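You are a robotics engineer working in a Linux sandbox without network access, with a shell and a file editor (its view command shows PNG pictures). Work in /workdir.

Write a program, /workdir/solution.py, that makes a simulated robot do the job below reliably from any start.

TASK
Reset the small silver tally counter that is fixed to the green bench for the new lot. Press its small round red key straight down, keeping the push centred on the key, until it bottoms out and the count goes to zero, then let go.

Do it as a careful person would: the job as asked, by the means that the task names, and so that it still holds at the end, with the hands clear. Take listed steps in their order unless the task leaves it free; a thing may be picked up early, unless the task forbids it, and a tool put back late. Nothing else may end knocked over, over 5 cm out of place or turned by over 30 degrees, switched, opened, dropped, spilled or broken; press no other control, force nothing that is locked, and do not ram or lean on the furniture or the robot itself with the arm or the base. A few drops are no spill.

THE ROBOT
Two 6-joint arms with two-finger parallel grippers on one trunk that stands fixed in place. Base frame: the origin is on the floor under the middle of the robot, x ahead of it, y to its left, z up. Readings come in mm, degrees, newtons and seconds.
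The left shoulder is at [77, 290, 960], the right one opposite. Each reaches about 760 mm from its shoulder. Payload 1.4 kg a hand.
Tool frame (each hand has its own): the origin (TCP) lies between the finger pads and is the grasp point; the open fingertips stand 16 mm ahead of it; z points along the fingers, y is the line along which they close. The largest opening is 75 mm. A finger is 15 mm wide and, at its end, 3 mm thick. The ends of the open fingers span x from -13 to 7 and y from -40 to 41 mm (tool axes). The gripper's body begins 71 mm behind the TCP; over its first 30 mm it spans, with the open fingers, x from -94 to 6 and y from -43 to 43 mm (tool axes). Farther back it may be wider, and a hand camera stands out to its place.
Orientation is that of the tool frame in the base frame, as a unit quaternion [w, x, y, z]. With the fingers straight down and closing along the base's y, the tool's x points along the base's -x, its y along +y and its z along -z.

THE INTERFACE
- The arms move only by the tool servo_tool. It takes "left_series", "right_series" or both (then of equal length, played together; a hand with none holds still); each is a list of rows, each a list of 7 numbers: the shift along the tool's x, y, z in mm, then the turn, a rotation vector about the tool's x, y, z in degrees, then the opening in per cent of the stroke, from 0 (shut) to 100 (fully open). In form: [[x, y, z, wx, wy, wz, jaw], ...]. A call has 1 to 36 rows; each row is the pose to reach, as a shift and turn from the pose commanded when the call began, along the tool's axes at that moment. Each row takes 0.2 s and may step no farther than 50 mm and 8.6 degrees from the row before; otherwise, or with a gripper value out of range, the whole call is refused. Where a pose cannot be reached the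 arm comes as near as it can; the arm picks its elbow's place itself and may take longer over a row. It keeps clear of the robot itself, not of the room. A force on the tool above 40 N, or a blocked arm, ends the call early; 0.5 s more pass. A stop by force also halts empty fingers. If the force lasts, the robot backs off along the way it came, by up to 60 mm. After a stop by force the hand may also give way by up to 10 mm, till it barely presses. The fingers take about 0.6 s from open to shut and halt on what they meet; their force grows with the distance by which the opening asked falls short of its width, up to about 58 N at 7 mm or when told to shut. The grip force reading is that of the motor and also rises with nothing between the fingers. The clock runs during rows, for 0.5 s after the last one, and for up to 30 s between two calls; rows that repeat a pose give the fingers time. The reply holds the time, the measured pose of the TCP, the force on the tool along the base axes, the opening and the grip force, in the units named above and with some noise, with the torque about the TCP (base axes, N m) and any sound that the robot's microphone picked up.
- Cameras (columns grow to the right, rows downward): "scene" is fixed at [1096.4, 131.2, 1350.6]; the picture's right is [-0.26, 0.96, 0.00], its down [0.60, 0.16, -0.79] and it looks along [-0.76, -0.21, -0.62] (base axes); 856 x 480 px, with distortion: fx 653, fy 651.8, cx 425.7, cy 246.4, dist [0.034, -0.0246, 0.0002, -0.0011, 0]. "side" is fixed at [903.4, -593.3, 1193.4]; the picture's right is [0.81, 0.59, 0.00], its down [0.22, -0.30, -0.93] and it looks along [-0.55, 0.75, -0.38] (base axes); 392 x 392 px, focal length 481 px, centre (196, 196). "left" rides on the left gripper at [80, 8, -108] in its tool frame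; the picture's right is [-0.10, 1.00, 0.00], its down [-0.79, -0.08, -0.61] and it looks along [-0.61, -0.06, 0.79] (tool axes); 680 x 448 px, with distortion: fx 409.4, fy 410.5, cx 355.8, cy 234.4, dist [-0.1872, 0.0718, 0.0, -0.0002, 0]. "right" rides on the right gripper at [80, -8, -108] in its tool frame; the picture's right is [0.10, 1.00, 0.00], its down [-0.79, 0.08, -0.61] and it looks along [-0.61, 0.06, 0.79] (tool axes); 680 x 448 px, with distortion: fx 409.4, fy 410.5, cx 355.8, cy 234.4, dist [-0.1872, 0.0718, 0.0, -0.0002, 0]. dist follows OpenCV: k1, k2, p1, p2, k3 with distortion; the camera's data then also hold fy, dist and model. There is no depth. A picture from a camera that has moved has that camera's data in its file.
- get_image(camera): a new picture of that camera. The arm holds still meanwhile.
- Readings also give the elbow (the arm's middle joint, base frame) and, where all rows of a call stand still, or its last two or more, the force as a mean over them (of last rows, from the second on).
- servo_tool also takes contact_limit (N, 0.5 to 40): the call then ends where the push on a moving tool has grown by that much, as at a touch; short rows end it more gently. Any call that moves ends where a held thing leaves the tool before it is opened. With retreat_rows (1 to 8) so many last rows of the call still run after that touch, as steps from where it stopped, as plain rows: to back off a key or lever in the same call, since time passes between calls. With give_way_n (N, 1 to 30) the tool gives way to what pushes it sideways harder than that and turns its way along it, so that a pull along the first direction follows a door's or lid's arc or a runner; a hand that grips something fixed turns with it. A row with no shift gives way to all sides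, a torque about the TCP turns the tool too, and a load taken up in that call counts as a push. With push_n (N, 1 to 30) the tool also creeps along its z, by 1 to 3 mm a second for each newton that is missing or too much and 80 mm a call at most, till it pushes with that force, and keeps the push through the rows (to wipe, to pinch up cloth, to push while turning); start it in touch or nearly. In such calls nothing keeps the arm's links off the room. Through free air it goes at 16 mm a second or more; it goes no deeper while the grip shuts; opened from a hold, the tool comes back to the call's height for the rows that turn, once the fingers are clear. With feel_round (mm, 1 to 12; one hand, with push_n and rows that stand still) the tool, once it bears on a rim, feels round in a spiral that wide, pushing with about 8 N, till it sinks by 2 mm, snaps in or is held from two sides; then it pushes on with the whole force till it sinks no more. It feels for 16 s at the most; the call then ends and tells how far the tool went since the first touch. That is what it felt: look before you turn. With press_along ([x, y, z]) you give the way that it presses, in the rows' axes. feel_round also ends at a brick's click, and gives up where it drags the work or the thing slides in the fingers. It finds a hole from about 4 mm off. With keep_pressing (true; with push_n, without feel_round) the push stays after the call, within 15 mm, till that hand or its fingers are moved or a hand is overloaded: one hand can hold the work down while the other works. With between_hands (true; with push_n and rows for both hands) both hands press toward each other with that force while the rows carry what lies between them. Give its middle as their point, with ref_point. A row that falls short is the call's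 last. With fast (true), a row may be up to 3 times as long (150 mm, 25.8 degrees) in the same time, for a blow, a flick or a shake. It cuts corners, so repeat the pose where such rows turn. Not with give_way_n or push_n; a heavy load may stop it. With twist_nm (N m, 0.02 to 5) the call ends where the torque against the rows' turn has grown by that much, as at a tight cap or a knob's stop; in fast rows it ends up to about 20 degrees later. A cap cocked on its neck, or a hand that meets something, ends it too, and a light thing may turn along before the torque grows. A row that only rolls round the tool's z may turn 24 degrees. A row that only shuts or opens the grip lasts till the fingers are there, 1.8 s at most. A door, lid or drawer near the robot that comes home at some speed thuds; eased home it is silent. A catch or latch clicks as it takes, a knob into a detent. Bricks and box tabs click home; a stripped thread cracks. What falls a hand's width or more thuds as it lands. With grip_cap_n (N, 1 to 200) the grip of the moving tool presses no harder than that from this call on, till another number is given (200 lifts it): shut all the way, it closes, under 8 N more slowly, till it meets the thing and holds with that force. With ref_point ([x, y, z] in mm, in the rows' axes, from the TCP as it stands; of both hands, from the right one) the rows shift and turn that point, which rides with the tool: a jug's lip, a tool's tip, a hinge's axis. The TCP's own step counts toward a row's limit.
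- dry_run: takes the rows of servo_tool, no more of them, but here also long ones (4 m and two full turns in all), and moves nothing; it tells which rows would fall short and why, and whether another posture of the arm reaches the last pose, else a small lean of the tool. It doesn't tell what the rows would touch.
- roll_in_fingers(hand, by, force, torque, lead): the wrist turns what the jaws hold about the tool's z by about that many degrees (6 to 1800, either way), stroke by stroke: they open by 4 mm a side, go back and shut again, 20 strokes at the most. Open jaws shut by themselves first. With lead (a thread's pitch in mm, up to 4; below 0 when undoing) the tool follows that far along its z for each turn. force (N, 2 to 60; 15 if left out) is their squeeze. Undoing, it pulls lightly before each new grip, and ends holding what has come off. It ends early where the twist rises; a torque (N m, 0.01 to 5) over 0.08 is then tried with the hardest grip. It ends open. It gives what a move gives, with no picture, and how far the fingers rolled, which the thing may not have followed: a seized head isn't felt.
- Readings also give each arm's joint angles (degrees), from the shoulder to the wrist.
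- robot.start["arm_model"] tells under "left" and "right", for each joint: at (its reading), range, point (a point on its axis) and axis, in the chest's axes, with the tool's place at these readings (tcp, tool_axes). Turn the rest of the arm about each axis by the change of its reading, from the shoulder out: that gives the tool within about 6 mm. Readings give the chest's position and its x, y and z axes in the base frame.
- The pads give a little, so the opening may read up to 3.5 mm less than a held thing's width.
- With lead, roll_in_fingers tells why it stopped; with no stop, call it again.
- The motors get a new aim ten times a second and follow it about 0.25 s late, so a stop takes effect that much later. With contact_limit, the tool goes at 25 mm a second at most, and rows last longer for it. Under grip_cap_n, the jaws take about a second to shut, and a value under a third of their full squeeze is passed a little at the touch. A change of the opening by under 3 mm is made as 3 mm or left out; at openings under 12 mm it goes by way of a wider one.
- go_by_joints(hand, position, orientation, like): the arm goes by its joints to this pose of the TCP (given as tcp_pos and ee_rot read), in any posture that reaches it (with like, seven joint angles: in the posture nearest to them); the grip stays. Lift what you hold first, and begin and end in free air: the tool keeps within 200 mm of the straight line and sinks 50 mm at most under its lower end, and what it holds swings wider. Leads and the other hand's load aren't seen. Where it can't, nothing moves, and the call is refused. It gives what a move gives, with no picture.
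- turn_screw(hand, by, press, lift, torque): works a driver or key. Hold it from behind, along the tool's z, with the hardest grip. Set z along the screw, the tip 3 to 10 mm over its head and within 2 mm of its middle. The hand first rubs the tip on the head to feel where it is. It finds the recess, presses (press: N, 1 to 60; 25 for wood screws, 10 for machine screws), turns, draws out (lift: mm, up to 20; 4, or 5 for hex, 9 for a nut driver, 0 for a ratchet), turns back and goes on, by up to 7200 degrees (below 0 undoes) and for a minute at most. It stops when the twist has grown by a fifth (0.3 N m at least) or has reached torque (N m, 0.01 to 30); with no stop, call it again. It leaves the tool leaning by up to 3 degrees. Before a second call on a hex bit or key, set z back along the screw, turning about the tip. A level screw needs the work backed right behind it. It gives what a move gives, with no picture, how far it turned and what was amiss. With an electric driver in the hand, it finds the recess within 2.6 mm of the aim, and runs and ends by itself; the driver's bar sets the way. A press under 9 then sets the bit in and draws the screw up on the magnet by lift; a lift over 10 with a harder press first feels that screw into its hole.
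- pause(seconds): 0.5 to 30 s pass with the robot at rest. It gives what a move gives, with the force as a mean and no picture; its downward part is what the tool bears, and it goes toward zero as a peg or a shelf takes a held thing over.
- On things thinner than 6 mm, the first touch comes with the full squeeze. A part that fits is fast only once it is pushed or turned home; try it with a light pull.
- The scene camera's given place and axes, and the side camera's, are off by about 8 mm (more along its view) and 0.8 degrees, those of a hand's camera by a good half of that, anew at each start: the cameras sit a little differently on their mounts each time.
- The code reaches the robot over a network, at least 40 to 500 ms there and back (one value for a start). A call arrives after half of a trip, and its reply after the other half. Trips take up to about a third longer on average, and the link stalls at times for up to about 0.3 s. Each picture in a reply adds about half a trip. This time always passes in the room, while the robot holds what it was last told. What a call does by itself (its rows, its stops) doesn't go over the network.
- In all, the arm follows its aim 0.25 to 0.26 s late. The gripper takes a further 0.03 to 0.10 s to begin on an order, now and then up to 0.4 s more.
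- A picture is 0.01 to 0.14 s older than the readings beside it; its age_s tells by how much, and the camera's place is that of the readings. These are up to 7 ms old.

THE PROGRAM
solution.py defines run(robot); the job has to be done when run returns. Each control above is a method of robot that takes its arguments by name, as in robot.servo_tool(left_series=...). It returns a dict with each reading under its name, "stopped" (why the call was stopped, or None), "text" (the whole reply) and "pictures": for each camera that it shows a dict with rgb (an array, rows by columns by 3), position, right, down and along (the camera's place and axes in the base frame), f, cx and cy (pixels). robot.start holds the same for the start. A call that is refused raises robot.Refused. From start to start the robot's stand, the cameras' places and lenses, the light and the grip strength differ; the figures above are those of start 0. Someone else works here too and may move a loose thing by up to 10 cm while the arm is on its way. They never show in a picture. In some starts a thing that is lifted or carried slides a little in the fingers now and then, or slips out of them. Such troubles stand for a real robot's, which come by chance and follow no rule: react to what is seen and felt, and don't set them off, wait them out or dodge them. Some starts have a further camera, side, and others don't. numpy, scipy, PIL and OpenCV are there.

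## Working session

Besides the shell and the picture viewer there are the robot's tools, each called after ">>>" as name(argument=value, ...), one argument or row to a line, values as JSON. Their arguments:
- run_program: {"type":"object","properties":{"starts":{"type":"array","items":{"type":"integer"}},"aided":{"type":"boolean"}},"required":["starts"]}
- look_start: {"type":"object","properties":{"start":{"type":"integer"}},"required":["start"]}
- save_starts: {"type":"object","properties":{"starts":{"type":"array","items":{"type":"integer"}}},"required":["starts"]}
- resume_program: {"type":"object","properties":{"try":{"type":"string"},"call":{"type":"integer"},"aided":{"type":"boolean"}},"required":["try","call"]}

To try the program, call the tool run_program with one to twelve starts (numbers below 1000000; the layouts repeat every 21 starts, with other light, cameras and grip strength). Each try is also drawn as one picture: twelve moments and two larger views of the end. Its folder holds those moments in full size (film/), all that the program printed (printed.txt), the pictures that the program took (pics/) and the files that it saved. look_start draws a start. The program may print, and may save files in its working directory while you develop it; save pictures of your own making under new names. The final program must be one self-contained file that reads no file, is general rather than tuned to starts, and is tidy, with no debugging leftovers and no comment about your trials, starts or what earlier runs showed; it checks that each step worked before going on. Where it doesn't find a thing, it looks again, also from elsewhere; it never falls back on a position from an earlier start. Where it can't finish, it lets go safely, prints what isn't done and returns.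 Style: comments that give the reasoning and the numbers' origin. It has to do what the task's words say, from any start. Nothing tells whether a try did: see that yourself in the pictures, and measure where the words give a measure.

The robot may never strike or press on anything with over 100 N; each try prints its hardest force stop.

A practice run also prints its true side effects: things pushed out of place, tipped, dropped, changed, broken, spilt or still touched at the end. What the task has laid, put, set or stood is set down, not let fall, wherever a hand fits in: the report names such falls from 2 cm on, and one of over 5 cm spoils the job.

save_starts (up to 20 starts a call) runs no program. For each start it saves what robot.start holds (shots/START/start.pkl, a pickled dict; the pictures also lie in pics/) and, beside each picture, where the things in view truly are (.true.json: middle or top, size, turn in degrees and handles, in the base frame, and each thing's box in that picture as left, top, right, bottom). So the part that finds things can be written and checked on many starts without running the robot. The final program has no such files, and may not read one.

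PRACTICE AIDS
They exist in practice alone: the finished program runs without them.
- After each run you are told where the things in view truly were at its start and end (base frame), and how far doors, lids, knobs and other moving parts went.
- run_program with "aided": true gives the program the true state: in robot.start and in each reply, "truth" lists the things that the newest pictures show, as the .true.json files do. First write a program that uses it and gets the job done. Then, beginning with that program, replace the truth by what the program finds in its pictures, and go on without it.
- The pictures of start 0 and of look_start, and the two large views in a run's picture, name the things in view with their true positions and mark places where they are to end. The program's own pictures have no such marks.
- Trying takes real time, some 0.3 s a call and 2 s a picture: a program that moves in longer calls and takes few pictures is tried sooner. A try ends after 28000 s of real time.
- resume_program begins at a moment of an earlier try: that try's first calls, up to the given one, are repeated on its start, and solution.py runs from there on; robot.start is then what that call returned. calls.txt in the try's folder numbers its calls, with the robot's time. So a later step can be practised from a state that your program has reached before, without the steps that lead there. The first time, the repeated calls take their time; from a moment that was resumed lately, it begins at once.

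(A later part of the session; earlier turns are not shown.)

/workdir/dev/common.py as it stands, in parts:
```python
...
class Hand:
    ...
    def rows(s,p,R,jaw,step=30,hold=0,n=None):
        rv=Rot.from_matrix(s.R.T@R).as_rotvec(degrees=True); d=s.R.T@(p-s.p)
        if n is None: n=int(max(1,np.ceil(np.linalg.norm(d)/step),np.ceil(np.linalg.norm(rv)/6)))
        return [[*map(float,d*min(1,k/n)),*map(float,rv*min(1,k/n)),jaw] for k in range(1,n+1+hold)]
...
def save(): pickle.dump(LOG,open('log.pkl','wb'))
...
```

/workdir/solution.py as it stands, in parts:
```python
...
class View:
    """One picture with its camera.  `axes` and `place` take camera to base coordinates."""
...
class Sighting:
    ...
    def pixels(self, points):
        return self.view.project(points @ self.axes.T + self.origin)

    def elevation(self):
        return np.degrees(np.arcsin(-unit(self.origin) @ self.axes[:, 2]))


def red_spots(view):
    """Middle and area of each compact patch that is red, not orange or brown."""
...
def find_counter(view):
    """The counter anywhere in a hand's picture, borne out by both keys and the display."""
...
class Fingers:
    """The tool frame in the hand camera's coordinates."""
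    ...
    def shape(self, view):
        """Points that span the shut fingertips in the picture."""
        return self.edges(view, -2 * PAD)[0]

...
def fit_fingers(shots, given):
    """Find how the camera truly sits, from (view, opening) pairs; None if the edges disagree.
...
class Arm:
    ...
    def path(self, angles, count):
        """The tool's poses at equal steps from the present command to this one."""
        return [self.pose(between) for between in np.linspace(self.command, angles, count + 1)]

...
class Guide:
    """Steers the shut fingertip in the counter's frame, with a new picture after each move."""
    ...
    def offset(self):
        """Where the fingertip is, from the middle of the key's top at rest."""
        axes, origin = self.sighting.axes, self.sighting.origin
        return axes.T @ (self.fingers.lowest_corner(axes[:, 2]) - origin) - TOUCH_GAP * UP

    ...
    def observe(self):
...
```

View /workdir/runs/020_start105/film.png

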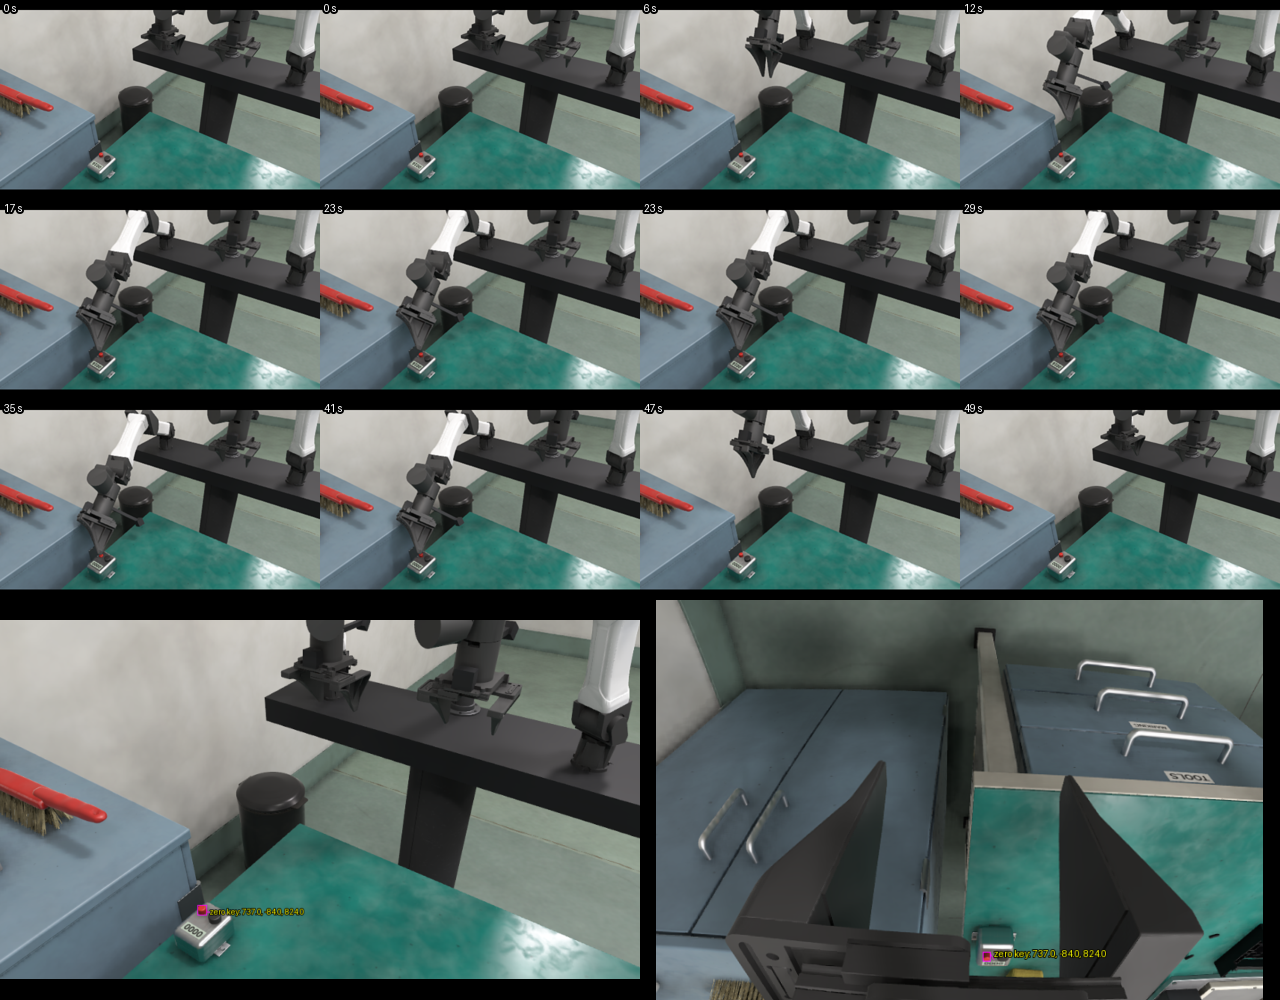

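```bash
cd /workdir && ls runs/020_start100 runs/020_start100/pics runs/020_start100/film; cat runs/020_start100/calls.txt | cut -c1-160; for s in $(seq 100 111); do echo $s $(cat runs/020_start$s/printed.txt); done
```

```text
runs/020_start100:
calls.txt
film
film.png
pics
printed.txt
solution.py

runs/020_start100/film:
00_0s.png
01_0s.png
02_5s.png
03_10s.png
04_16s.png
05_21s.png
06_34s.png
07_41s.png
08_48s.png
09_53s.png
10_59s.png
11_60s.png

runs/020_start100/pics:
000_left.json
000_left.png
000_right.json
000_right.png
000_scene.json
000_scene.png
000_side.json
000_side.png
001_scene.json
001_scene.png
006_right.json
006_right.png
009_right.json
009_right.png
013_right.json
013_right.png
014_right.json
014_right.png
017_right.json
017_right.png
019_right.json
019_right.png
022_right.json
022_right.png
024_right.json
024_right.png
026_right.json
026_right.png
029_right.json
029_right.png
031_right.json
031_right.png
033_right.json
033_right.png
036_right.json
036_right.png
038_right.json
038_right.png
040_right.json
040_right.png
043_right.json
043_right.png
045_right.json
045_right.png
047_right.json
047_right.png
051_right.json
051_right.png
053_right.json
053_right.png
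1 0.2 s get_image
2 3.0 s servo_tool
3 4.2 s servo_tool
4 5.3 s servo_tool
5 5.7 s get_image
6 7.4 s servo_tool
7 8.5 s servo_tool
8 9.0 s get_image
9 10.5 s servo_tool
10 11.6 s servo_tool
11 12.0 s get_image
12 13.0 s get_image
13 15.9 s servo_tool
14 16.3 s get_image
15 18.6 s servo_tool
16 19.0 s get_image
17 21.0 s servo_tool
18 21.5 s get_image
19 23.3 s servo_tool
20 23.7 s get_image
21 25.4 s servo_tool
22 25.9 s get_image
23 27.4 s servo_tool
24 27.9 s get_image
25 29.4 s servo_tool
26 29.8 s get_image
27 31.6 s servo_tool
28 32.1 s get_image
29 34.0 s servo_tool
30 34.5 s get_image
31 36.4 s servo_tool
32 36.8 s get_image
33 38.5 s servo_tool
34 39.0 s get_image
35 40.9 s servo_tool
36 41.3 s get_image
37 43.0 s servo_tool
38 43.4 s get_image
39 45.2 s servo_tool
40 45.6 s get_image
41 48.2 s servo_tool
42 49.7 s servo_tool
43 50.1 s get_image
44 53.1 s servo_tool
45 53.5 s get_image
46 56.6 s servo_tool
47 59.3 s servo_tool
100 The counter is reset and shows 0000.
101 The counter is reset and shows 0000.
102 The counter is reset and shows 0000.
103 The counter is reset and shows 0000.
104 The counter is reset and shows 0000.
105 The counter is reset and shows 0000.
106 The counter is reset and shows 0000.
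107 The counter is reset and shows 0000.
108 The counter is reset and shows 0000.
109 The counter is reset and shows 0000.
110 The counter is reset and shows 0000.
111 The counter is reset and shows 0000.
```

```bash
cd /workdir && cat > dev/check_final.py <<'EOF'
import sys, glob, json, cv2, numpy as np
sys.path.insert(0,'/workdir')
import solution as S
from PIL import Image
def load(p):
    d=json.load(open(p[:-4]+'.json')); d['rgb']=np.array(Image.open(p).convert('RGB')); return S.View(d)
def rect(s):
    ys=np.linspace(-6,33,230); xs=np.linspace(22,41,110)
    Y,X=np.meshgrid(ys,xs)
    px=s.pixels(np.stack([X,Y,np.full_like(X,S.DISPLAY_Z)],-1)).astype(np.float32)
    return cv2.remap(s.view.rgb.astype(np.uint8),px[...,0],px[...,1],cv2.INTER_CUBIC)
tiles=[]
for run in sys.argv[1:]:
    ps=sorted(glob.glob(run+'/pics/*_right.png'))[1:]
    first=S.find_counter(load(ps[4])); last=S.find_counter(load(ps[-1]))
    v=load(ps[-3])
    spots=S.red_spots(v)
    c=min((s for s,a in spots),key=lambda s:np.linalg.norm(s-[355,170]))
    crop=cv2.getRectSubPix(v.rgb.astype(np.uint8),(77,64),(float(c[0]),float(c[1]-8)))
    crop=cv2.resize(crop,(230,192),interpolation=cv2.INTER_CUBIC)
    crop=(255*(crop/255.)**0.7).astype(np.uint8)
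    cv2.putText(crop,run.split('start')[1],(4,16),0,0.55,(255,255,0),1)
    z=np.zeros((110,230,3),np.uint8)
    tiles.append(np.vstack([rect(first) if first else z,crop,rect(last) if last else z,np.full((8,230,3),255,np.uint8)]))
while len(tiles)%6: tiles.append(tiles[0]*0)
Image.fromarray(np.vstack([np.hstack(tiles[i:i+6]) for i in range(0,len(tiles),6)])).save('dev/final_sheet.png')
EOF
python3 dev/check_final.py runs/020_start1{00,01,02,03,04,05,06,07,08,09,10,11}
```

```text
(no output)
```

View /workdir/dev/final_sheet.png

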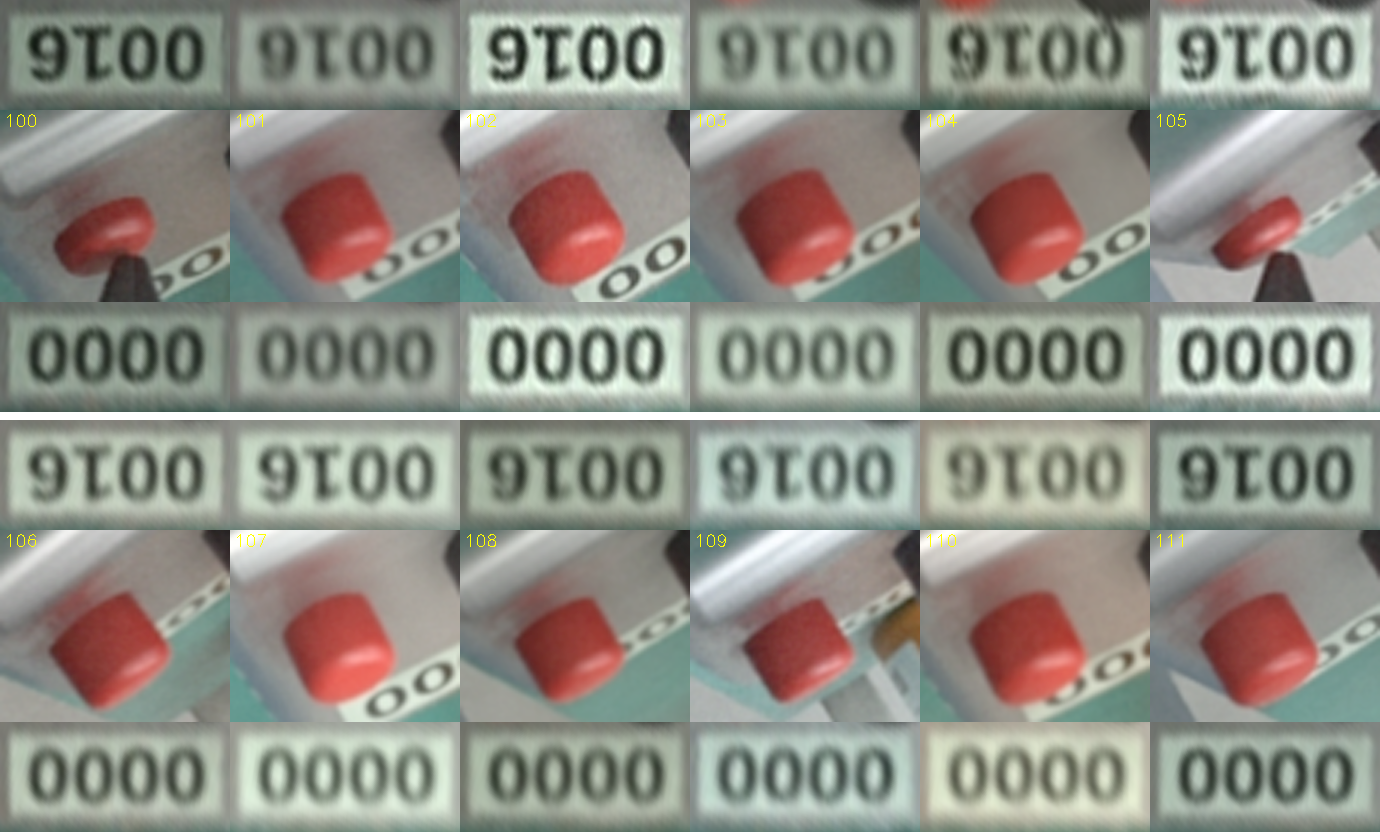

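```bash
cd /workdir && cat > dev/check_press.py <<'EOF'
import sys, glob, json, cv2, numpy as np
sys.path.insert(0,'/workdir')
import solution as S
from PIL import Image
from multiprocessing import Pool
def load(p):
    d=json.load(open(p[:-4]+'.json')); d['rgb']=np.array(Image.open(p).convert('RGB')); return S.View(d)
def one(run):
    ps=sorted(glob.glob(run+'/pics/*_right.png'))[1:]
    vs=[load(p) for p in ps]
    best=None
    for k in range(len(vs)-7,len(vs)-1):
        v=vs[k]
        sp=[(s,a) for s,a in S.red_spots(v) if np.linalg.norm(s-[355,170])<90]
        if not sp: continue
        s,a=max(sp,key=lambda t:t[1])
        # fingertip beside the key: dark pixels within 22 px
        yy,xx=np.mgrid[:v.rgb.shape[0],:v.rgb.shape[1]]
        near=(np.hypot(xx-s[0],yy-s[1])<20)&(v.rgb.max(2)<85)&(v.red<15)
        if near.sum()>25: best=(k,s)
    k,c=best; v=vs[k]
    crop=cv2.getRectSubPix(v.rgb.astype(np.uint8),(69,64),(float(c[0]),float(c[1]+4)))
    crop=cv2.resize(crop,(230,213),interpolation=cv2.INTER_CUBIC)
    crop=(255*(crop/255.)**0.7).astype(np.uint8)
    cv2.putText(crop,run.split('start')[1]+' (%d)'%(k-len(vs)),(4,16),0,0.55,(255,255,0),1)
    return crop
tiles=Pool(4).map(one,sys.argv[1:])
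while len(tiles)%6: tiles.append(tiles[0]*0)
Image.fromarray(np.vstack([np.hstack(tiles[i:i+6]) for i in range(0,len(tiles),6)])).save('dev/press_sheet.png')
EOF
python3 dev/check_press.py runs/020_start1{00,01,02,03,04,05,06,07,08,09,10,11}; for s in 101 106; do tail -12 runs/020_start$s/calls.txt | tr '\n' ';'; echo; done; cat runs/020_start101/pics/$(ls runs/020_start101/pics | grep right.json | sed -n 3p)
```

```text
38 31.4 s get_image;39 32.7 s servo_tool;40 32.8 s get_image;41 34.8 s servo_tool;42 35.8 s servo_tool;43 36.0 s get_image;44 37.2 s servo_tool;45 37.4 s get_image;46 40.1 s servo_tool;47 40.2 s get_image;48 43.0 s servo_tool;49 45.1 s servo_tool;
40 38.4 s get_image;41 40.2 s servo_tool;42 40.5 s get_image;43 43.1 s servo_tool;44 44.2 s servo_tool;45 44.5 s get_image;46 46.1 s servo_tool;47 46.3 s get_image;48 49.4 s servo_tool;49 49.6 s get_image;50 52.5 s servo_tool;51 54.9 s servo_tool;
{"position": [432.7, -139.9, 1040.8], "right": [-0.4799, 0.8761, -0.0448], "down": [0.3111, 0.2177, 0.9251], "along": [0.8203, 0.4301, -0.3771], "f": 409.4, "cx": 355.8, "cy": 234.4, "fy": 410.5, "dist": [-0.1872, 0.0718, 0.0, -0.0002, 0], "model": "radial", "age_s": 0.039}
```

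View /workdir/dev/press_sheet.png

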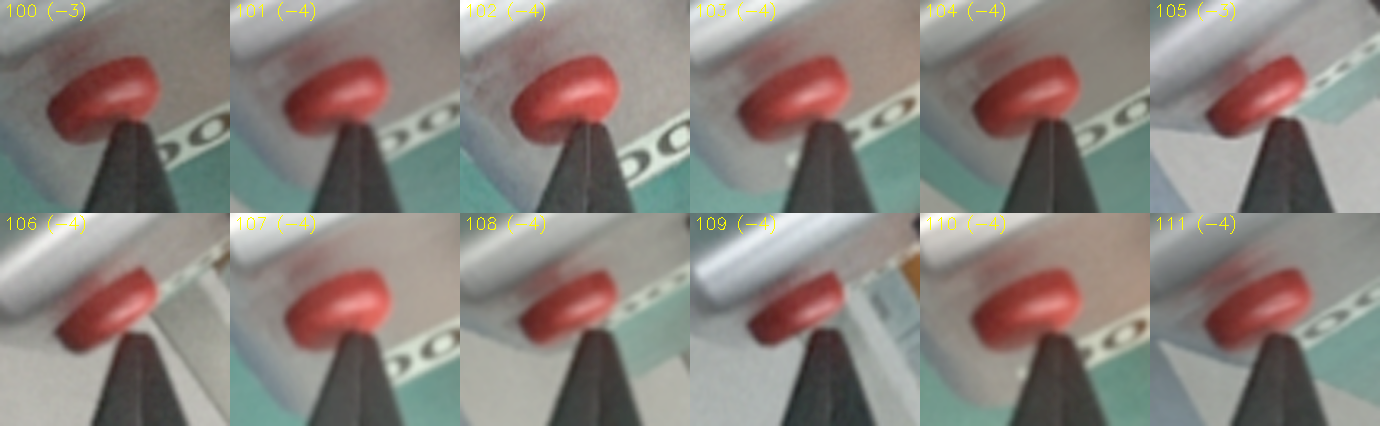

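>>> run_program(
  starts=[112,113,114,115,116,117,118,119,120,4321,56789,987654],
)

```text
start 112: the program ran to its end; ended at 45 s after 45 calls; force stops 0; side effects: none; picture: runs/021_start112/film.png
truly, at the start (base frame, mm): zero key middle [737.0, -34.0, 824.0], slid to -0.0 (shut 0.0, open 5.0)
truly, at the end (base frame, mm): zero key middle [737.0, -34.0, 824.0], slid to -0.0 (shut 0.0, open 5.0)
truly, parts that move: zero key slides from 0 (shut) to 5 (open) mm: -0 at the start, -0 to 5 on the way, -0 at the end; count key slides from 0 (shut) to 5 (open) mm: -0 at the start, -0 to -0 on the way, -0 at the end; kitchen scale tare button slides from 0 (shut) to 2 (open) mm: -0 at the start, -0 to -0 on the way, -0 at the end; top drawer slides from 0 (shut) to 380 (open) mm: 0 at the start, 0 to 0 on the way, 0 at the end; small spray bottle trigger turns from 0 (shut) to 20 (open) degrees: -0 at the start, -0 to -0 on the way, -0 at the end; middle drawer slides from 0 (shut) to 380 (open) mm: 0 at the start, 0 to 0 on the way, 0 at the end
The counter is reset and shows 0000.

start 113: the program ran to its end; ended at 51 s after 45 calls; force stops 0; side effects: none; picture: runs/021_start113/film.png
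truly, at the start (base frame, mm): zero key middle [687.0, -34.0, 824.0], slid to -0.0 (shut 0.0, open 5.0); count key middle [687.0, -9.0, 824.0], slid to -0.0 (shut 0.0, open 5.0)
truly, at the end (base frame, mm): zero key middle [687.0, -34.0, 824.0], slid to -0.0 (shut 0.0, open 5.0); count key middle [687.0, -9.0, 824.0], slid to -0.0 (shut 0.0, open 5.0)
truly, parts that move: zero key slides from 0 (shut) to 5 (open) mm: -0 at the start, -0 to 5 on the way, -0 at the end; count key slides from 0 (shut) to 5 (open) mm: -0 at the start, -0 to -0 on the way, -0 at the end; kitchen scale tare button slides from 0 (shut) to 2 (open) mm: -0 at the start, -0 to -0 on the way, -0 at the end; top drawer slides from 0 (shut) to 380 (open) mm: 0 at the start, 0 to 0 on the way, 0 at the end; small spray bottle trigger turns from 0 (shut) to 20 (open) degrees: -0 at the start, -0 to -0 on the way, -0 at the end; middle drawer slides from 0 (shut) to 380 (open) mm: 0 at the start, 0 to 0 on the way, 0 at the end
The counter is reset and shows 0000.

start 114: the program ran to its end; ended at 67 s after 53 calls; force stops 0; side effects: none; picture: runs/021_start114/film.png
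truly, at the start (base frame, mm): zero key middle [737.0, -84.0, 824.0], slid to -0.0 (shut 0.0, open 5.0)
truly, at the end (base frame, mm): zero key middle [737.0, -84.0, 824.0], slid to -0.0 (shut 0.0, open 5.0)
truly, parts that move: zero key slides from 0 (shut) to 5 (open) mm: -0 at the start, -0 to 5 on the way, -0 at the end; count key slides from 0 (shut) to 5 (open) mm: -0 at the start, -0 to -0 on the way, -0 at the end; kitchen scale tare button slides from 0 (shut) to 2 (open) mm: -0 at the start, -0 to -0 on the way, -0 at the end; top drawer slides from 0 (shut) to 380 (open) mm: 0 at the start, 0 to 0 on the way, 0 at the end; small spray bottle trigger turns from 0 (shut) to 20 (open) degrees: -0 at the start, -0 to -0 on the way, -0 at the end; middle drawer slides from 0 (shut) to 380 (open) mm: 0 at the start, 0 to 0 on the way, 0 at the end
The counter is reset and shows 0000.

start 115: the program ran to its end; ended at 65 s after 49 calls; force stops 0; side effects: none; picture: runs/021_start115/film.png
truly, at the start (base frame, mm): zero key middle [737.0, -34.0, 824.0], slid to -0.0 (shut 0.0, open 5.0)
truly, at the end (base frame, mm): zero key middle [737.0, -34.0, 824.0], slid to -0.0 (shut 0.0, open 5.0)
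truly, parts that move: zero key slides from 0 (shut) to 5 (open) mm: -0 at the start, -0 to 5 on the way, -0 at the end; count key slides from 0 (shut) to 5 (open) mm: -0 at the start, -0 to -0 on the way, -0 at the end; top drawer slides from 0 (shut) to 380 (open) mm: 0 at the start, 0 to 0 on the way, 0 at the end; kitchen scale tare button slides from 0 (shut) to 2 (open) mm: -0 at the start, -0 to -0 on the way, -0 at the end; small spray bottle trigger turns from 0 (shut) to 20 (open) degrees: -0 at the start, -0 to -0 on the way, -0 at the end; middle drawer slides from 0 (shut) to 380 (open) mm: 0 at the start, 0 to 0 on the way, 0 at the end
The counter is reset and shows 0000.

start 116: the program ran to its end; ended at 46 s after 59 calls; force stops 0; side effects: none; picture: runs/021_start116/film.png
truly, at the start (base frame, mm): zero key middle [687.0, -34.0, 824.0], slid to -0.0 (shut 0.0, open 5.0); count key middle [687.0, -9.0, 824.0], slid to -0.0 (shut 0.0, open 5.0); top drawer middle [576.0, 225.0, 650.0], slid to 0.0 (shut 0.0, open 380.0)
truly, at the end (base frame, mm): zero key middle [687.0, -34.0, 824.0], slid to -0.0 (shut 0.0, open 5.0); count key middle [687.0, -9.0, 824.0], slid to -0.0 (shut 0.0, open 5.0); top drawer middle [576.0, 225.0, 650.0], slid to 0.0 (shut 0.0, open 380.0)
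truly, parts that move: zero key slides from 0 (shut) to 5 (open) mm: -0 at the start, -0 to 5 on the way, -0 at the end; count key slides from 0 (shut) to 5 (open) mm: -0 at the start, -0 to -0 on the way, -0 at the end; top drawer slides from 0 (shut) to 380 (open) mm: 0 at the start, 0 to 0 on the way, 0 at the end; kitchen scale tare button slides from 0 (shut) to 2 (open) mm: -0 at the start, -0 to -0 on the way, -0 at the end; small spray bottle trigger turns from 0 (shut) to 20 (open) degrees: -0 at the start, -0 to -0 on the way, -0 at the end; middle drawer slides from 0 (shut) to 380 (open) mm: 0 at the start, 0 to 0 on the way, 0 at the end
The counter is reset and shows 0000.

start 117: the program ran to its end; ended at 47 s after 55 calls; force stops 0; side effects: none; picture: runs/021_start117/film.png
truly, at the start (base frame, mm): zero key middle [737.0, -84.0, 824.0], slid to -0.0 (shut 0.0, open 5.0); count key middle [737.0, -59.0, 824.0], slid to -0.0 (shut 0.0, open 5.0)
truly, at the end (base frame, mm): zero key middle [737.0, -84.0, 824.0], slid to -0.0 (shut 0.0, open 5.0); count key middle [737.0, -59.0, 824.0], slid to -0.0 (shut 0.0, open 5.0)
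truly, parts that move: zero key slides from 0 (shut) to 5 (open) mm: -0 at the start, -0 to 5 on the way, -0 at the end; count key slides from 0 (shut) to 5 (open) mm: -0 at the start, -0 to -0 on the way, -0 at the end; kitchen scale tare button slides from 0 (shut) to 2 (open) mm: -0 at the start, -0 to -0 on the way, -0 at the end; top drawer slides from 0 (shut) to 380 (open) mm: 0 at the start, 0 to 0 on the way, 0 at the end; small spray bottle trigger turns from 0 (shut) to 20 (open) degrees: -0 at the start, -0 to -0 on the way, -0 at the end; middle drawer slides from 0 (shut) to 380 (open) mm: 0 at the start, 0 to 0 on the way, 0 at the end
The counter is reset and shows 0000.

start 118: the program ran to its end; ended at 57 s after 56 calls; force stops 0; side effects: none; picture: runs/021_start118/film.png
truly, at the start (base frame, mm): zero key middle [737.0, -34.0, 824.0], slid to -0.0 (shut 0.0, open 5.0)
truly, at the end (base frame, mm): zero key middle [737.0, -34.0, 824.0], slid to -0.0 (shut 0.0, open 5.0)
truly, parts that move: zero key slides from 0 (shut) to 5 (open) mm: -0 at the start, -0 to 5 on the way, -0 at the end; count key slides from 0 (shut) to 5 (open) mm: -0 at the start, -0 to -0 on the way, -0 at the end; top drawer slides from 0 (shut) to 380 (open) mm: 0 at the start, 0 to 0 on the way, 0 at the end; kitchen scale tare button slides from 0 (shut) to 2 (open) mm: -0 at the start, -0 to -0 on the way, -0 at the end; small spray bottle trigger turns from 0 (shut) to 20 (open) degrees: -0 at the start, -0 to -0 on the way, -0 at the end; middle drawer slides from 0 (shut) to 380 (open) mm: 0 at the start, 0 to 0 on the way, 0 at the end
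The counter is reset and shows 0000.

start 119: the program ran to its end; ended at 51 s after 49 calls; force stops 0; side effects: none; picture: runs/021_start119/film.png
truly, at the start (base frame, mm): zero key middle [687.0, -34.0, 824.0], slid to -0.0 (shut 0.0, open 5.0); count key middle [687.0, -9.0, 824.0], slid to -0.0 (shut 0.0, open 5.0); top drawer middle [576.0, 225.0, 650.0], slid to 0.0 (shut 0.0, open 380.0)
truly, at the end (base frame, mm): zero key middle [687.0, -34.0, 824.0], slid to -0.0 (shut 0.0, open 5.0); count key middle [687.0, -9.0, 824.0], slid to -0.0 (shut 0.0, open 5.0); top drawer middle [576.0, 225.0, 650.0], slid to 0.0 (shut 0.0, open 380.0)
truly, parts that move: zero key slides from 0 (shut) to 5 (open) mm: -0 at the start, -0 to 5 on the way, -0 at the end; count key slides from 0 (shut) to 5 (open) mm: -0 at the start, -0 to -0 on the way, -0 at the end; top drawer slides from 0 (shut) to 380 (open) mm: 0 at the start, 0 to 0 on the way, 0 at the end; kitchen scale tare button slides from 0 (shut) to 2 (open) mm: -0 at the start, -0 to -0 on the way, -0 at the end; small spray bottle trigger turns from 0 (shut) to 20 (open) degrees: -0 at the start, -0 to -0 on the way, -0 at the end; middle drawer slides from 0 (shut) to 380 (open) mm: 0 at the start, 0 to 0 on the way, 0 at the end
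The counter is reset and shows 0000.

start 120: the program ran to its end; ended at 50 s after 45 calls; force stops 0; side effects: none; picture: runs/021_start120/film.png
truly, at the start (base frame, mm): zero key middle [737.0, -34.0, 824.0], slid to -0.0 (shut 0.0, open 5.0)
truly, at the end (base frame, mm): zero key middle [737.0, -34.0, 824.0], slid to -0.0 (shut 0.0, open 5.0)
truly, parts that move: zero key slides from 0 (shut) to 5 (open) mm: -0 at the start, -0 to 5 on the way, -0 at the end; count key slides from 0 (shut) to 5 (open) mm: -0 at the start, -0 to -0 on the way, -0 at the end; kitchen scale tare button slides from 0 (shut) to 2 (open) mm: -0 at the start, -0 to -0 on the way, -0 at the end; top drawer slides from 0 (shut) to 380 (open) mm: 0 at the start, 0 to 0 on the way, 0 at the end; small spray bottle trigger turns from 0 (shut) to 20 (open) degrees: -0 at the start, -0 to -0 on the way, -0 at the end; middle drawer slides from 0 (shut) to 380 (open) mm: 0 at the start, 0 to 0 on the way, 0 at the end
The counter is reset and shows 0000.

start 4321: the program ran to its end; ended at 43 s after 45 calls; force stops 0; side effects: none; picture: runs/021_start4321/film.png
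truly, at the start (base frame, mm): zero key middle [687.0, -34.0, 824.0], slid to -0.0 (shut 0.0, open 5.0); count key middle [687.0, -9.0, 824.0], slid to -0.0 (shut 0.0, open 5.0); top drawer middle [576.0, 225.0, 650.0], slid to 0.0 (shut 0.0, open 380.0)
truly, at the end (base frame, mm): zero key middle [687.0, -34.0, 824.0], slid to -0.0 (shut 0.0, open 5.0); count key middle [687.0, -9.0, 824.0], slid to -0.0 (shut 0.0, open 5.0); top drawer middle [576.0, 225.0, 650.0], slid to 0.0 (shut 0.0, open 380.0)
truly, parts that move: zero key slides from 0 (shut) to 5 (open) mm: -0 at the start, -0 to 5 on the way, -0 at the end; count key slides from 0 (shut) to 5 (open) mm: -0 at the start, -0 to -0 on the way, -0 at the end; top drawer slides from 0 (shut) to 380 (open) mm: 0 at the start, 0 to 0 on the way, 0 at the end; kitchen scale tare button slides from 0 (shut) to 2 (open) mm: -0 at the start, -0 to -0 on the way, -0 at the end; small spray bottle trigger turns from 0 (shut) to 20 (open) degrees: -0 at the start, -0 to -0 on the way, -0 at the end; middle drawer slides from 0 (shut) to 380 (open) mm: 0 at the start, 0 to 0 on the way, 0 at the end
The counter is reset and shows 0000.

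start 56789: the program ran to its end; ended at 44 s after 45 calls; force stops 0; side effects: none; picture: runs/021_start56789/film.png
truly, at the start (base frame, mm): zero key middle [687.0, -34.0, 824.0], slid to -0.0 (shut 0.0, open 5.0); count key middle [687.0, -9.0, 824.0], slid to -0.0 (shut 0.0, open 5.0); top drawer middle [576.0, 225.0, 650.0], slid to 0.0 (shut 0.0, open 380.0)
truly, at the end (base frame, mm): zero key middle [687.0, -34.0, 824.0], slid to -0.0 (shut 0.0, open 5.0); count key middle [687.0, -9.0, 824.0], slid to -0.0 (shut 0.0, open 5.0); top drawer middle [576.0, 225.0, 650.0], slid to 0.0 (shut 0.0, open 380.0)
truly, parts that move: zero key slides from 0 (shut) to 5 (open) mm: -0 at the start, -0 to 5 on the way, -0 at the end; count key slides from 0 (shut) to 5 (open) mm: -0 at the start, -0 to -0 on the way, -0 at the end; top drawer slides from 0 (shut) to 380 (open) mm: 0 at the start, 0 to 0 on the way, 0 at the end; kitchen scale tare button slides from 0 (shut) to 2 (open) mm: -0 at the start, -0 to -0 on the way, -0 at the end; small spray bottle trigger turns from 0 (shut) to 20 (open) degrees: -0 at the start, -0 to -0 on the way, -0 at the end; middle drawer slides from 0 (shut) to 380 (open) mm: 0 at the start, 0 to 0 on the way, 0 at the end
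The counter is reset and shows 0000.

start 987654: the program ran to its end; ended at 44 s after 43 calls; force stops 0; side effects: none; picture: runs/021_start987654/film.png
truly, at the start (base frame, mm): zero key middle [737.0, -84.0, 824.0], slid to -0.0 (shut 0.0, open 5.0)
truly, at the end (base frame, mm): zero key middle [737.0, -84.0, 824.0], slid to -0.0 (shut 0.0, open 5.0)
truly, parts that move: zero key slides from 0 (shut) to 5 (open) mm: -0 at the start, -0 to 5 on the way, -0 at the end; count key slides from 0 (shut) to 5 (open) mm: -0 at the start, -0 to -0 on the way, -0 at the end; top drawer slides from 0 (shut) to 380 (open) mm: 0 at the start, 0 to 0 on the way, 0 at the end; kitchen scale tare button slides from 0 (shut) to 2 (open) mm: -0 at the start, -0 to -0 on the way, -0 at the end; small spray bottle trigger turns from 0 (shut) to 20 (open) degrees: -0 at the start, -0 to -0 on the way, -0 at the end; middle drawer slides from 0 (shut) to 380 (open) mm: 0 at the start, 0 to 0 on the way, 0 at the end
The counter is reset and shows 0000.
```

```bash
cd /workdir && cat > dev/measure_final.py <<'EOF'
import sys, glob, json, numpy as np
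sys.path.insert(0,'/workdir')
import solution as S
from PIL import Image
from multiprocessing import Pool
from scipy.spatial.transform import Rotation
def load(p):
    d=json.load(open(p[:-4]+'.json')); d['rgb']=np.array(Image.open(p).convert('RGB')); return S.View(d)
C=Rotation.from_matrix(np.c_[[0.10,1,0],[-0.79,0.08,-0.61],[-0.61,0.06,0.79]]).as_matrix()
def one(run):
    vs=[load(p) for p in sorted(glob.glob(run+'/pics/*_right.png'))[1:]]
    f=S.fit_fingers(list(zip(vs[:3],(74.9,22.5,-2*S.PAD))),S.Fingers(C.T,C.T@-np.array([80,-8,-108.])))
    k=4; s=S.find_counter(vs[k])
    while s is None: k+=1; s=S.find_counter(vs[k])
    class A:
        it=iter(vs[k+1:-1])
        def look(self): return next(self.it)
    g=S.Guide(A(),f,s); rows=[]
    try:
        while True:
            g.observe(); rows.append((*g.offset(),g.sighting.sunk))
    except (StopIteration,S.Unfinished): pass
    r=np.array(rows); p=r[r[:,3]>0.5]
    return '%s frames pressed %d  worst off-centre %.1f mm  deepest %.1f mm'%(run,len(p),np.hypot(p[:,0],p[:,1]).max(),p[:,3].max())
for l in Pool(4).map(one,sys.argv[1:]): print(l)
EOF
python3 dev/measure_final.py runs/020_start*/ runs/021_start*/; md5sum solution.py dev/final_v1.py
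```

```text
runs/020_start100/ frames pressed 6  worst off-centre 0.6 mm  deepest 5.0 mm
runs/020_start101/ frames pressed 4  worst off-centre 1.5 mm  deepest 5.1 mm
runs/020_start102/ frames pressed 5  worst off-centre 1.3 mm  deepest 5.1 mm
runs/020_start103/ frames pressed 5  worst off-centre 0.8 mm  deepest 5.0 mm
runs/020_start104/ frames pressed 5  worst off-centre 1.4 mm  deepest 5.0 mm
runs/020_start105/ frames pressed 6  worst off-centre 3.2 mm  deepest 5.1 mm
runs/020_start106/ frames pressed 5  worst off-centre 0.6 mm  deepest 5.0 mm
runs/020_start107/ frames pressed 5  worst off-centre 0.7 mm  deepest 5.1 mm
runs/020_start108/ frames pressed 4  worst off-centre 2.1 mm  deepest 5.0 mm
runs/020_start109/ frames pressed 5  worst off-centre 0.9 mm  deepest 5.2 mm
runs/020_start110/ frames pressed 4  worst off-centre 1.0 mm  deepest 5.0 mm
runs/020_start111/ frames pressed 4  worst off-centre 1.0 mm  deepest 5.1 mm
runs/021_start112/ frames pressed 4  worst off-centre 1.3 mm  deepest 4.9 mm
runs/021_start113/ frames pressed 4  worst off-centre 0.6 mm  deepest 5.1 mm
runs/021_start114/ frames pressed 5  worst off-centre 1.4 mm  deepest 5.0 mm
runs/021_start115/ frames pressed 5  worst off-centre 1.1 mm  deepest 5.0 mm
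runs/021_start116/ frames pressed 5  worst off-centre 0.3 mm  deepest 5.1 mm
runs/021_start117/ frames pressed 4  worst off-centre 1.1 mm  deepest 4.9 mm
runs/021_start118/ frames pressed 5  worst off-centre 1.0 mm  deepest 5.2 mm
runs/021_start119/ frames pressed 4  worst off-centre 0.3 mm  deepest 5.1 mm
runs/021_start120/ frames pressed 5  worst off-centre 1.4 mm  deepest 5.0 mm
runs/021_start4321/ frames pressed 4  worst off-centre 0.7 mm  deepest 5.0 mm
runs/021_start56789/ frames pressed 4  worst off-centre 1.7 mm  deepest 5.1 mm
runs/021_start987654/ frames pressed 5  worst off-centre 0.7 mm  deepest 4.9 mm
0d651e81b5eb3ce8a792fc0dfbc0ebe1  solution.py
0d651e81b5eb3ce8a792fc0dfbc0ebe1  dev/final_v1.py
```

```bash
cd /workdir && cat > dev/measure_rows.py <<'EOF'
import sys, glob, json, numpy as np, cv2
sys.path.insert(0,'/workdir')
import solution as S
from PIL import Image
from multiprocessing import Pool
from scipy.spatial.transform import Rotation
np.set_printoptions(precision=2,suppress=True)
def load(p):
    d=json.load(open(p[:-4]+'.json')); d['rgb']=np.array(Image.open(p).convert('RGB')); return S.View(d)
C=Rotation.from_matrix(np.c_[[0.10,1,0],[-0.79,0.08,-0.61],[-0.61,0.06,0.79]]).as_matrix()
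def one(run):
    ps=sorted(glob.glob(run+'/pics/*_right.png'))[1:]
    vs=[load(p) for p in ps]
    f=S.fit_fingers(list(zip(vs[:3],(74.9,22.5,-2*S.PAD))),S.Fingers(C.T,C.T@-np.array([80,-8,-108.])))
    k=4; s=S.find_counter(vs[k])
    while s is None: k+=1; s=S.find_counter(vs[k])
    class A:
        it=iter(vs[k+1:-1])
        def look(self): return next(self.it)
    g=S.Guide(A(),f,s); out=[run]
    try:
        while True:
            g.observe(); i=[j for j,v in enumerate(vs) if v is g.sighting.view][0]
            out.append('%s off %s r %.1f sunk %.1f agr %s el %.0f'%(ps[i][-13:-10],g.offset(),np.hypot(*g.offset()[:2]),g.sighting.sunk,np.array(g.sighting.agreement),g.sighting.elevation()))
    except (StopIteration,S.Unfinished): pass
    return '\n'.join(out)
for l in Pool(4).map(one,sys.argv[1:]): print(l)
EOF
python3 dev/measure_rows.py runs/020_start105 runs/020_start108 runs/021_start116 runs/021_start118
```

```text
runs/020_start105
018 off [-70.34 -19.51  61.11] r 73.0 sunk -0.0 agr [1. 1. 1.] el 29
020 off [-28.31  -8.53  29.76] r 29.6 sunk 0.1 agr [1.   0.95 1.  ] el 22
022 off [-2.78 -0.82 21.58] r 2.9 sunk 0.1 agr [1.   0.97 1.  ] el 17
024 off [-0.9   0.43 13.56] r 1.0 sunk 0.1 agr [0.99 0.89 0.  ] el 14
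027 off [0.69 0.61 8.66] r 0.9 sunk 0.1 agr [1.   0.88 0.  ] el 11
029 off [0.68 0.6  6.94] r 0.9 sunk 0.1 agr [1.   0.87 0.  ] el 11
031 off [-3.12 -0.48 -0.74] r 3.2 sunk 0.6 agr [1.   0.68 0.  ] el 8
034 off [-1.88 -0.38  2.51] r 1.9 sunk 0.1 agr [1.   0.76 0.  ] el 9
037 off [-0.02  0.12 11.7 ] r 0.1 sunk 0.1 agr [1.   0.87 0.  ] el 12
039 off [-0.27  0.02  9.52] r 0.3 sunk 0.2 agr [1.   0.88 0.  ] el 12
041 off [0.66 0.28 8.73] r 0.7 sunk 0.1 agr [0.99 0.87 0.  ] el 11
043 off [0.18 0.12 4.58] r 0.2 sunk 0.2 agr [1.   0.75 0.  ] el 10
046 off [-0.11  0.1   2.36] r 0.1 sunk 0.2 agr [1.   0.67 0.  ] el 9
048 off [-0.48  0.25 -0.06] r 0.5 sunk 0.1 agr [0.95 0.74 0.  ] el 7
050 off [ 0.22  0.39 -2.43] r 0.4 sunk 2.2 agr [0.96 0.66 0.  ] el 7
052 off [ 0.31  0.41 -4.72] r 0.5 sunk 4.4 agr [0.94 0.69 0.  ] el 6
055 off [ 0.09  0.39 -5.55] r 0.4 sunk 5.1 agr [0.93 0.74 0.  ] el 6
057 off [ 0.5   0.41 -5.63] r 0.6 sunk 5.1 agr [0.96 0.71 0.  ] el 6
059 off [-1.24  0.52 -5.33] r 1.3 sunk 5.0 agr [0.98 0.8  0.  ] el 6
063 off [ 3.76  0.75 18.12] r 3.8 sunk 0.1 agr [1.   0.87 1.  ] el 14
runs/020_start108
018 off [-65.05 -21.69  62.73] r 68.6 sunk -0.0 agr [0.96 1.   1.  ] el 31
020 off [-26.72 -12.48  33.97] r 29.5 sunk 0.1 agr [1.   0.99 1.  ] el 25
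022 off [ 1.29  0.16 20.35] r 1.3 sunk 0.1 agr [1.   0.99 1.  ] el 18
025 off [ 0.91  1.69 12.92] r 1.9 sunk 0.1 agr [1.   0.81 1.  ] el 15
027 off [2.35 0.89 8.65] r 2.5 sunk 0.0 agr [1.   0.85 0.  ] el 13
029 off [0.25 0.4  2.61] r 0.5 sunk 0.1 agr [1.   0.83 0.  ] el 11
031 off [-0.58  0.21  1.58] r 0.6 sunk 0.0 agr [1.   0.83 0.  ] el 11
033 off [1.09 0.65 0.13] r 1.3 sunk 0.2 agr [1.   0.82 0.  ] el 10
036 off [ 3.08  1.02 10.64] r 3.2 sunk 0.1 agr [1.   0.84 1.  ] el 14
038 off [-2.12 -0.17 -0.74] r 2.1 sunk 0.7 agr [0.93 0.83 0.  ] el 11
041 off [-1.66 -0.06  0.59] r 1.7 sunk 0.1 agr [1.   0.83 0.  ] el 11
043 off [-0.27  0.2   8.92] r 0.3 sunk 0.0 agr [1.   0.83 0.  ] el 14
046 off [ 2.15  0.84 12.02] r 2.3 sunk 0.1 agr [1.  0.8 1. ] el 14
048 off [1.14 0.66 4.68] r 1.3 sunk 0.0 agr [0.99 0.83 0.  ] el 12
050 off [1.59 0.73 3.56] r 1.8 sunk 0.2 agr [1.   0.83 0.  ] el 12
052 off [-0.07  0.35  0.46] r 0.4 sunk 0.1 agr [1.   0.81 0.  ] el 11
055 off [ 0.27  0.54 -5.13] r 0.6 sunk 5.0 agr [1.   0.62 0.  ] el 8
057 off [ 0.04  0.58 -5.32] r 0.6 sunk 5.0 agr [1.   0.65 0.  ] el 7
059 off [ 0.08  0.59 -5.3 ] r 0.6 sunk 5.0 agr [1.   0.65 0.  ] el 8
063 off [ 2.78  1.07 10.47] r 3.0 sunk 0.1 agr [1.   0.84 0.  ] el 13
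065 off [ 5.79  1.73 25.92] r 6.0 sunk 0.2 agr [1.   0.99 1.  ] el 18
runs/021_start116
018 off [-62.45 -25.47  61.89] r 67.4 sunk 0.0 agr [1.   1.   0.98] el 32
020 off [-24.97 -12.3   35.99] r 27.8 sunk 0.1 agr [1. 1. 1.] el 31
022 off [ 3.15  1.64 29.17] r 3.6 sunk 0.1 agr [1. 1. 1.] el 29
024 off [ 5.22  2.06 20.82] r 5.6 sunk 0.1 agr [1.   0.95 1.  ] el 26
027 off [ 2.75  0.73 10.63] r 2.8 sunk 0.1 agr [1.   0.96 1.  ] el 23
029 off [1.85 0.6  9.59] r 1.9 sunk 0.0 agr [1.   0.97 1.  ] el 23
031 off [1.36 0.69 4.8 ] r 1.5 sunk 0.1 agr [1.   0.92 1.  ] el 21
033 off [2.87 1.25 3.94] r 3.1 sunk 0.1 agr [1.   0.89 1.  ] el 21
036 off [1.33 0.28 3.78] r 1.4 sunk 0.1 agr [1.   0.91 1.  ] el 21
038 off [2.01 0.06 2.9 ] r 2.0 sunk 0.1 agr [0.99 0.88 1.  ] el 20
040 off [ 0.43 -0.35  1.4 ] r 0.6 sunk 0.1 agr [1.   0.87 1.  ] el 20
042 off [2.48 0.98 1.27] r 2.7 sunk 0.1 agr [1.   0.84 1.  ] el 20
045 off [0.61 0.09 0.04] r 0.6 sunk 0.1 agr [0.97 0.84 1.  ] el 19
047 off [ 0.18 -0.28 -2.6 ] r 0.3 sunk 2.1 agr [1.   0.87 1.  ] el 18
049 off [ 0.06 -0.27 -4.93] r 0.3 sunk 4.3 agr [1.   0.77 1.  ] el 18
051 off [-0.05 -0.3  -5.68] r 0.3 sunk 5.0 agr [1.   0.71 1.  ] el 17
054 off [-0.11 -0.3  -5.67] r 0.3 sunk 5.0 agr [1.   0.72 1.  ] el 17
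056 off [ 0.12 -0.28 -5.85] r 0.3 sunk 5.1 agr [1.   0.73 1.  ] el 17
059 off [ 4.41  0.97 14.94] r 4.5 sunk 0.1 agr [1.   0.98 1.  ] el 24
062 off [ 5.14  1.17 25.1 ] r 5.3 sunk 0.1 agr [1. 1. 1.] el 27
runs/021_start118
019 off [-87.34 -31.92 109.99] r 93.0 sunk -0.2 agr [1. 1. 1.] el 38
022 off [-62.2  -24.89  52.03] r 67.0 sunk -0.0 agr [1. 1. 1.] el 30
024 off [-27.35 -13.41  26.14] r 30.5 sunk 0.0 agr [1.   0.92 1.  ] el 22
026 off [ 2.63 -0.21 22.1 ] r 2.6 sunk 0.0 agr [1.   0.81 1.  ] el 17
029 off [ 4.92  1.   22.31] r 5.0 sunk 0.0 agr [1.   0.78 1.  ] el 17
031 off [1.51 0.62 8.94] r 1.6 sunk -0.0 agr [1.  0.7 0. ] el 12
033 off [2.12 0.81 9.6 ] r 2.3 sunk -0.0 agr [0.99 0.7  0.  ] el 13
035 off [1.05 1.09 3.68] r 1.5 sunk -0.0 agr [0.95 0.65 0.  ] el 11
038 off [0.06 0.8  3.1 ] r 0.8 sunk -0.0 agr [0.96 0.66 0.  ] el 11
040 off [-0.46  0.66 -0.38] r 0.8 sunk -0.0 agr [1.   0.64 0.  ] el 9
043 off [ 0.25  0.91 -2.2 ] r 0.9 sunk 1.6 agr [1.   0.63 0.  ] el 9
045 off [ 0.35  0.92 -3.93] r 1.0 sunk 3.2 agr [1.   0.66 0.  ] el 10
047 off [ 0.09  0.83 -5.82] r 0.8 sunk 5.1 agr [1.   0.69 0.  ] el 9
050 off [-0.    0.81 -5.86] r 0.8 sunk 5.2 agr [1.   0.66 0.  ] el 10
052 off [-0.11  0.8  -5.94] r 0.8 sunk 5.2 agr [1.   0.68 0.  ] el 9
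056 off [ 4.18  1.78 10.31] r 4.5 sunk -0.0 agr [1.   0.72 0.  ] el 13
058 off [ 4.18  1.62 12.99] r 4.5 sunk 0.0 agr [1.   0.73 1.  ] el 15
060 off [ 5.22  1.96 19.47] r 5.6 sunk 0.0 agr [1.   0.77 1.  ] el 17
```

```bash
cd /workdir && python3 dev/check_final.py runs/021_start{112,113,114,115,116,117,118,119,120,4321,56789,987654} && cat dev/devlib.py dev/exp3.py dev/summ.py
```

```text
import pickle
np.set_printoptions(precision=2,suppress=True,linewidth=200)
LOG=[];TAG=['']
def orient(yaw,pitch,roll):
    y,p=np.radians([yaw,pitch])
    z=np.array([np.cos(y)*np.cos(p),np.sin(y)*np.cos(p),-np.sin(p)])
    Y=np.array([-np.sin(y),np.cos(y),0]); X=np.cross(Y,z)
    return np.c_[X,Y,z]@rotation([0,0,roll])
def quatR(q): return Rotation.from_quat([q[1],q[2],q[3],q[0]]).as_matrix()
class Left:
    def __init__(s,robot):
        s.robot=robot;s.p=np.array(robot.start['left_tcp_pos']);s.R=quatR(robot.start['left_ee_rot'])
    def move(s,p,R):
        rv=turn_of(s.R.T@R);d=s.R.T@(p-s.p);n=int(max(1,np.ceil(np.linalg.norm(d)/30),np.ceil(np.linalg.norm(rv)/6)))
        s.robot.servo_tool(left_series=[[*map(float,d*k/n),*map(float,rv*k/n),100] for k in range(1,n+1)]);s.p,s.R=np.array(p,float),R
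def travel(r):
    t=r.get('truth',[]);t=t['things'] if isinstance(t,dict) else t
    return [round(x['now'],2) for x in t if 'key' in x['name']]
def dev_look(A,cam='right',tag=None):
    r=A.robot.get_image(camera=cam);LOG.append(dict(tag=tag or sys._getframe(2).f_code.co_name,cam=cam,pic=r['pictures'][cam],r=A.reply,cmd=A.command.copy(),travel=travel(r)));return View(r['pictures'][cam])
import sys
Arm.look=dev_look
def DEBUG(*a):
    if not isinstance(a[0],Guide): return out(*a)
    g=a[0];s=g.sighting;A=g.arm;F=g.fingers
    LOG[-1].update(s=(s.axes,s.origin,s.sunk),F=(F.axes,F.origin),off=g.offset())
    out(len(LOG)-1,LOG[-1]['tag'][:5],'off',g.offset(),'sunk %.2f'%s.sunk,LOG[-1]['travel'],'agr',np.array(s.agreement),'el %.0f'%s.elevation(),'rot',turn_of(s.in_base()[0]).round(1),'q',A.angles[1:5],'lead',(A.command-A.angles)[1:5],'Fz',A.reply['right_force'][2])
def out(*a): print(*a,file=open('trace.txt','a'))
_run=run
def run(robot):
    try: _run(robot)
    finally: pickle.dump(LOG,open('log.pkl','wb'))
import sys,pickle,glob,numpy as np
np.set_printoptions(precision=2,suppress=True,linewidth=200)
for d in sorted(glob.glob(f'/workdir/runs/{sys.argv[1]}_*'),key=lambda s:int(s.split('start')[-1])):
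    L=pickle.load(open(d+'/log.pkl','rb'));T=open(d+'/trace.txt').read().splitlines()
    P=[e for e in L if 'off' in e and e['s'][2]>.3 and e['off'][2]<.6];W=[e for e in L if 'off' in e]
    pr=[e for e in W if e['tag']=='press']
    err=[e['s'][2]-e['travel'][0] for e in W if e['travel']]
    lost=sum(1 for e in L if 'off' not in e and e['tag'] in('land','press','rise','approach'))
    print(d.split('/')[-1],'pics',len(L),'nudges',sum(e['tag']=='land' for e in L),'rises',sum(e['tag']=='rise' for e in L),'lost',lost,
      'first',P[0]['off'][:2],'last',pr[-1]['off'][:2],'max %.1f'%max(np.hypot(*e['off'][:2]) for e in P),'sunk %.2f'%pr[-1]['s'][2],'gap %.2f'%(pr[-1]['s'][2]+pr[-1]['off'][2]),
      'err %.2f'%np.abs(err).max() if err else '','Fz',max(e['r']['right_force'][2] for e in pr),[t for t in T if t[:5] in('force','digit')],[t.split()[-1][:4] for t in T if t[:5]=='finge'],open(d+'/printed.txt').read().splitlines()[:-1])
```

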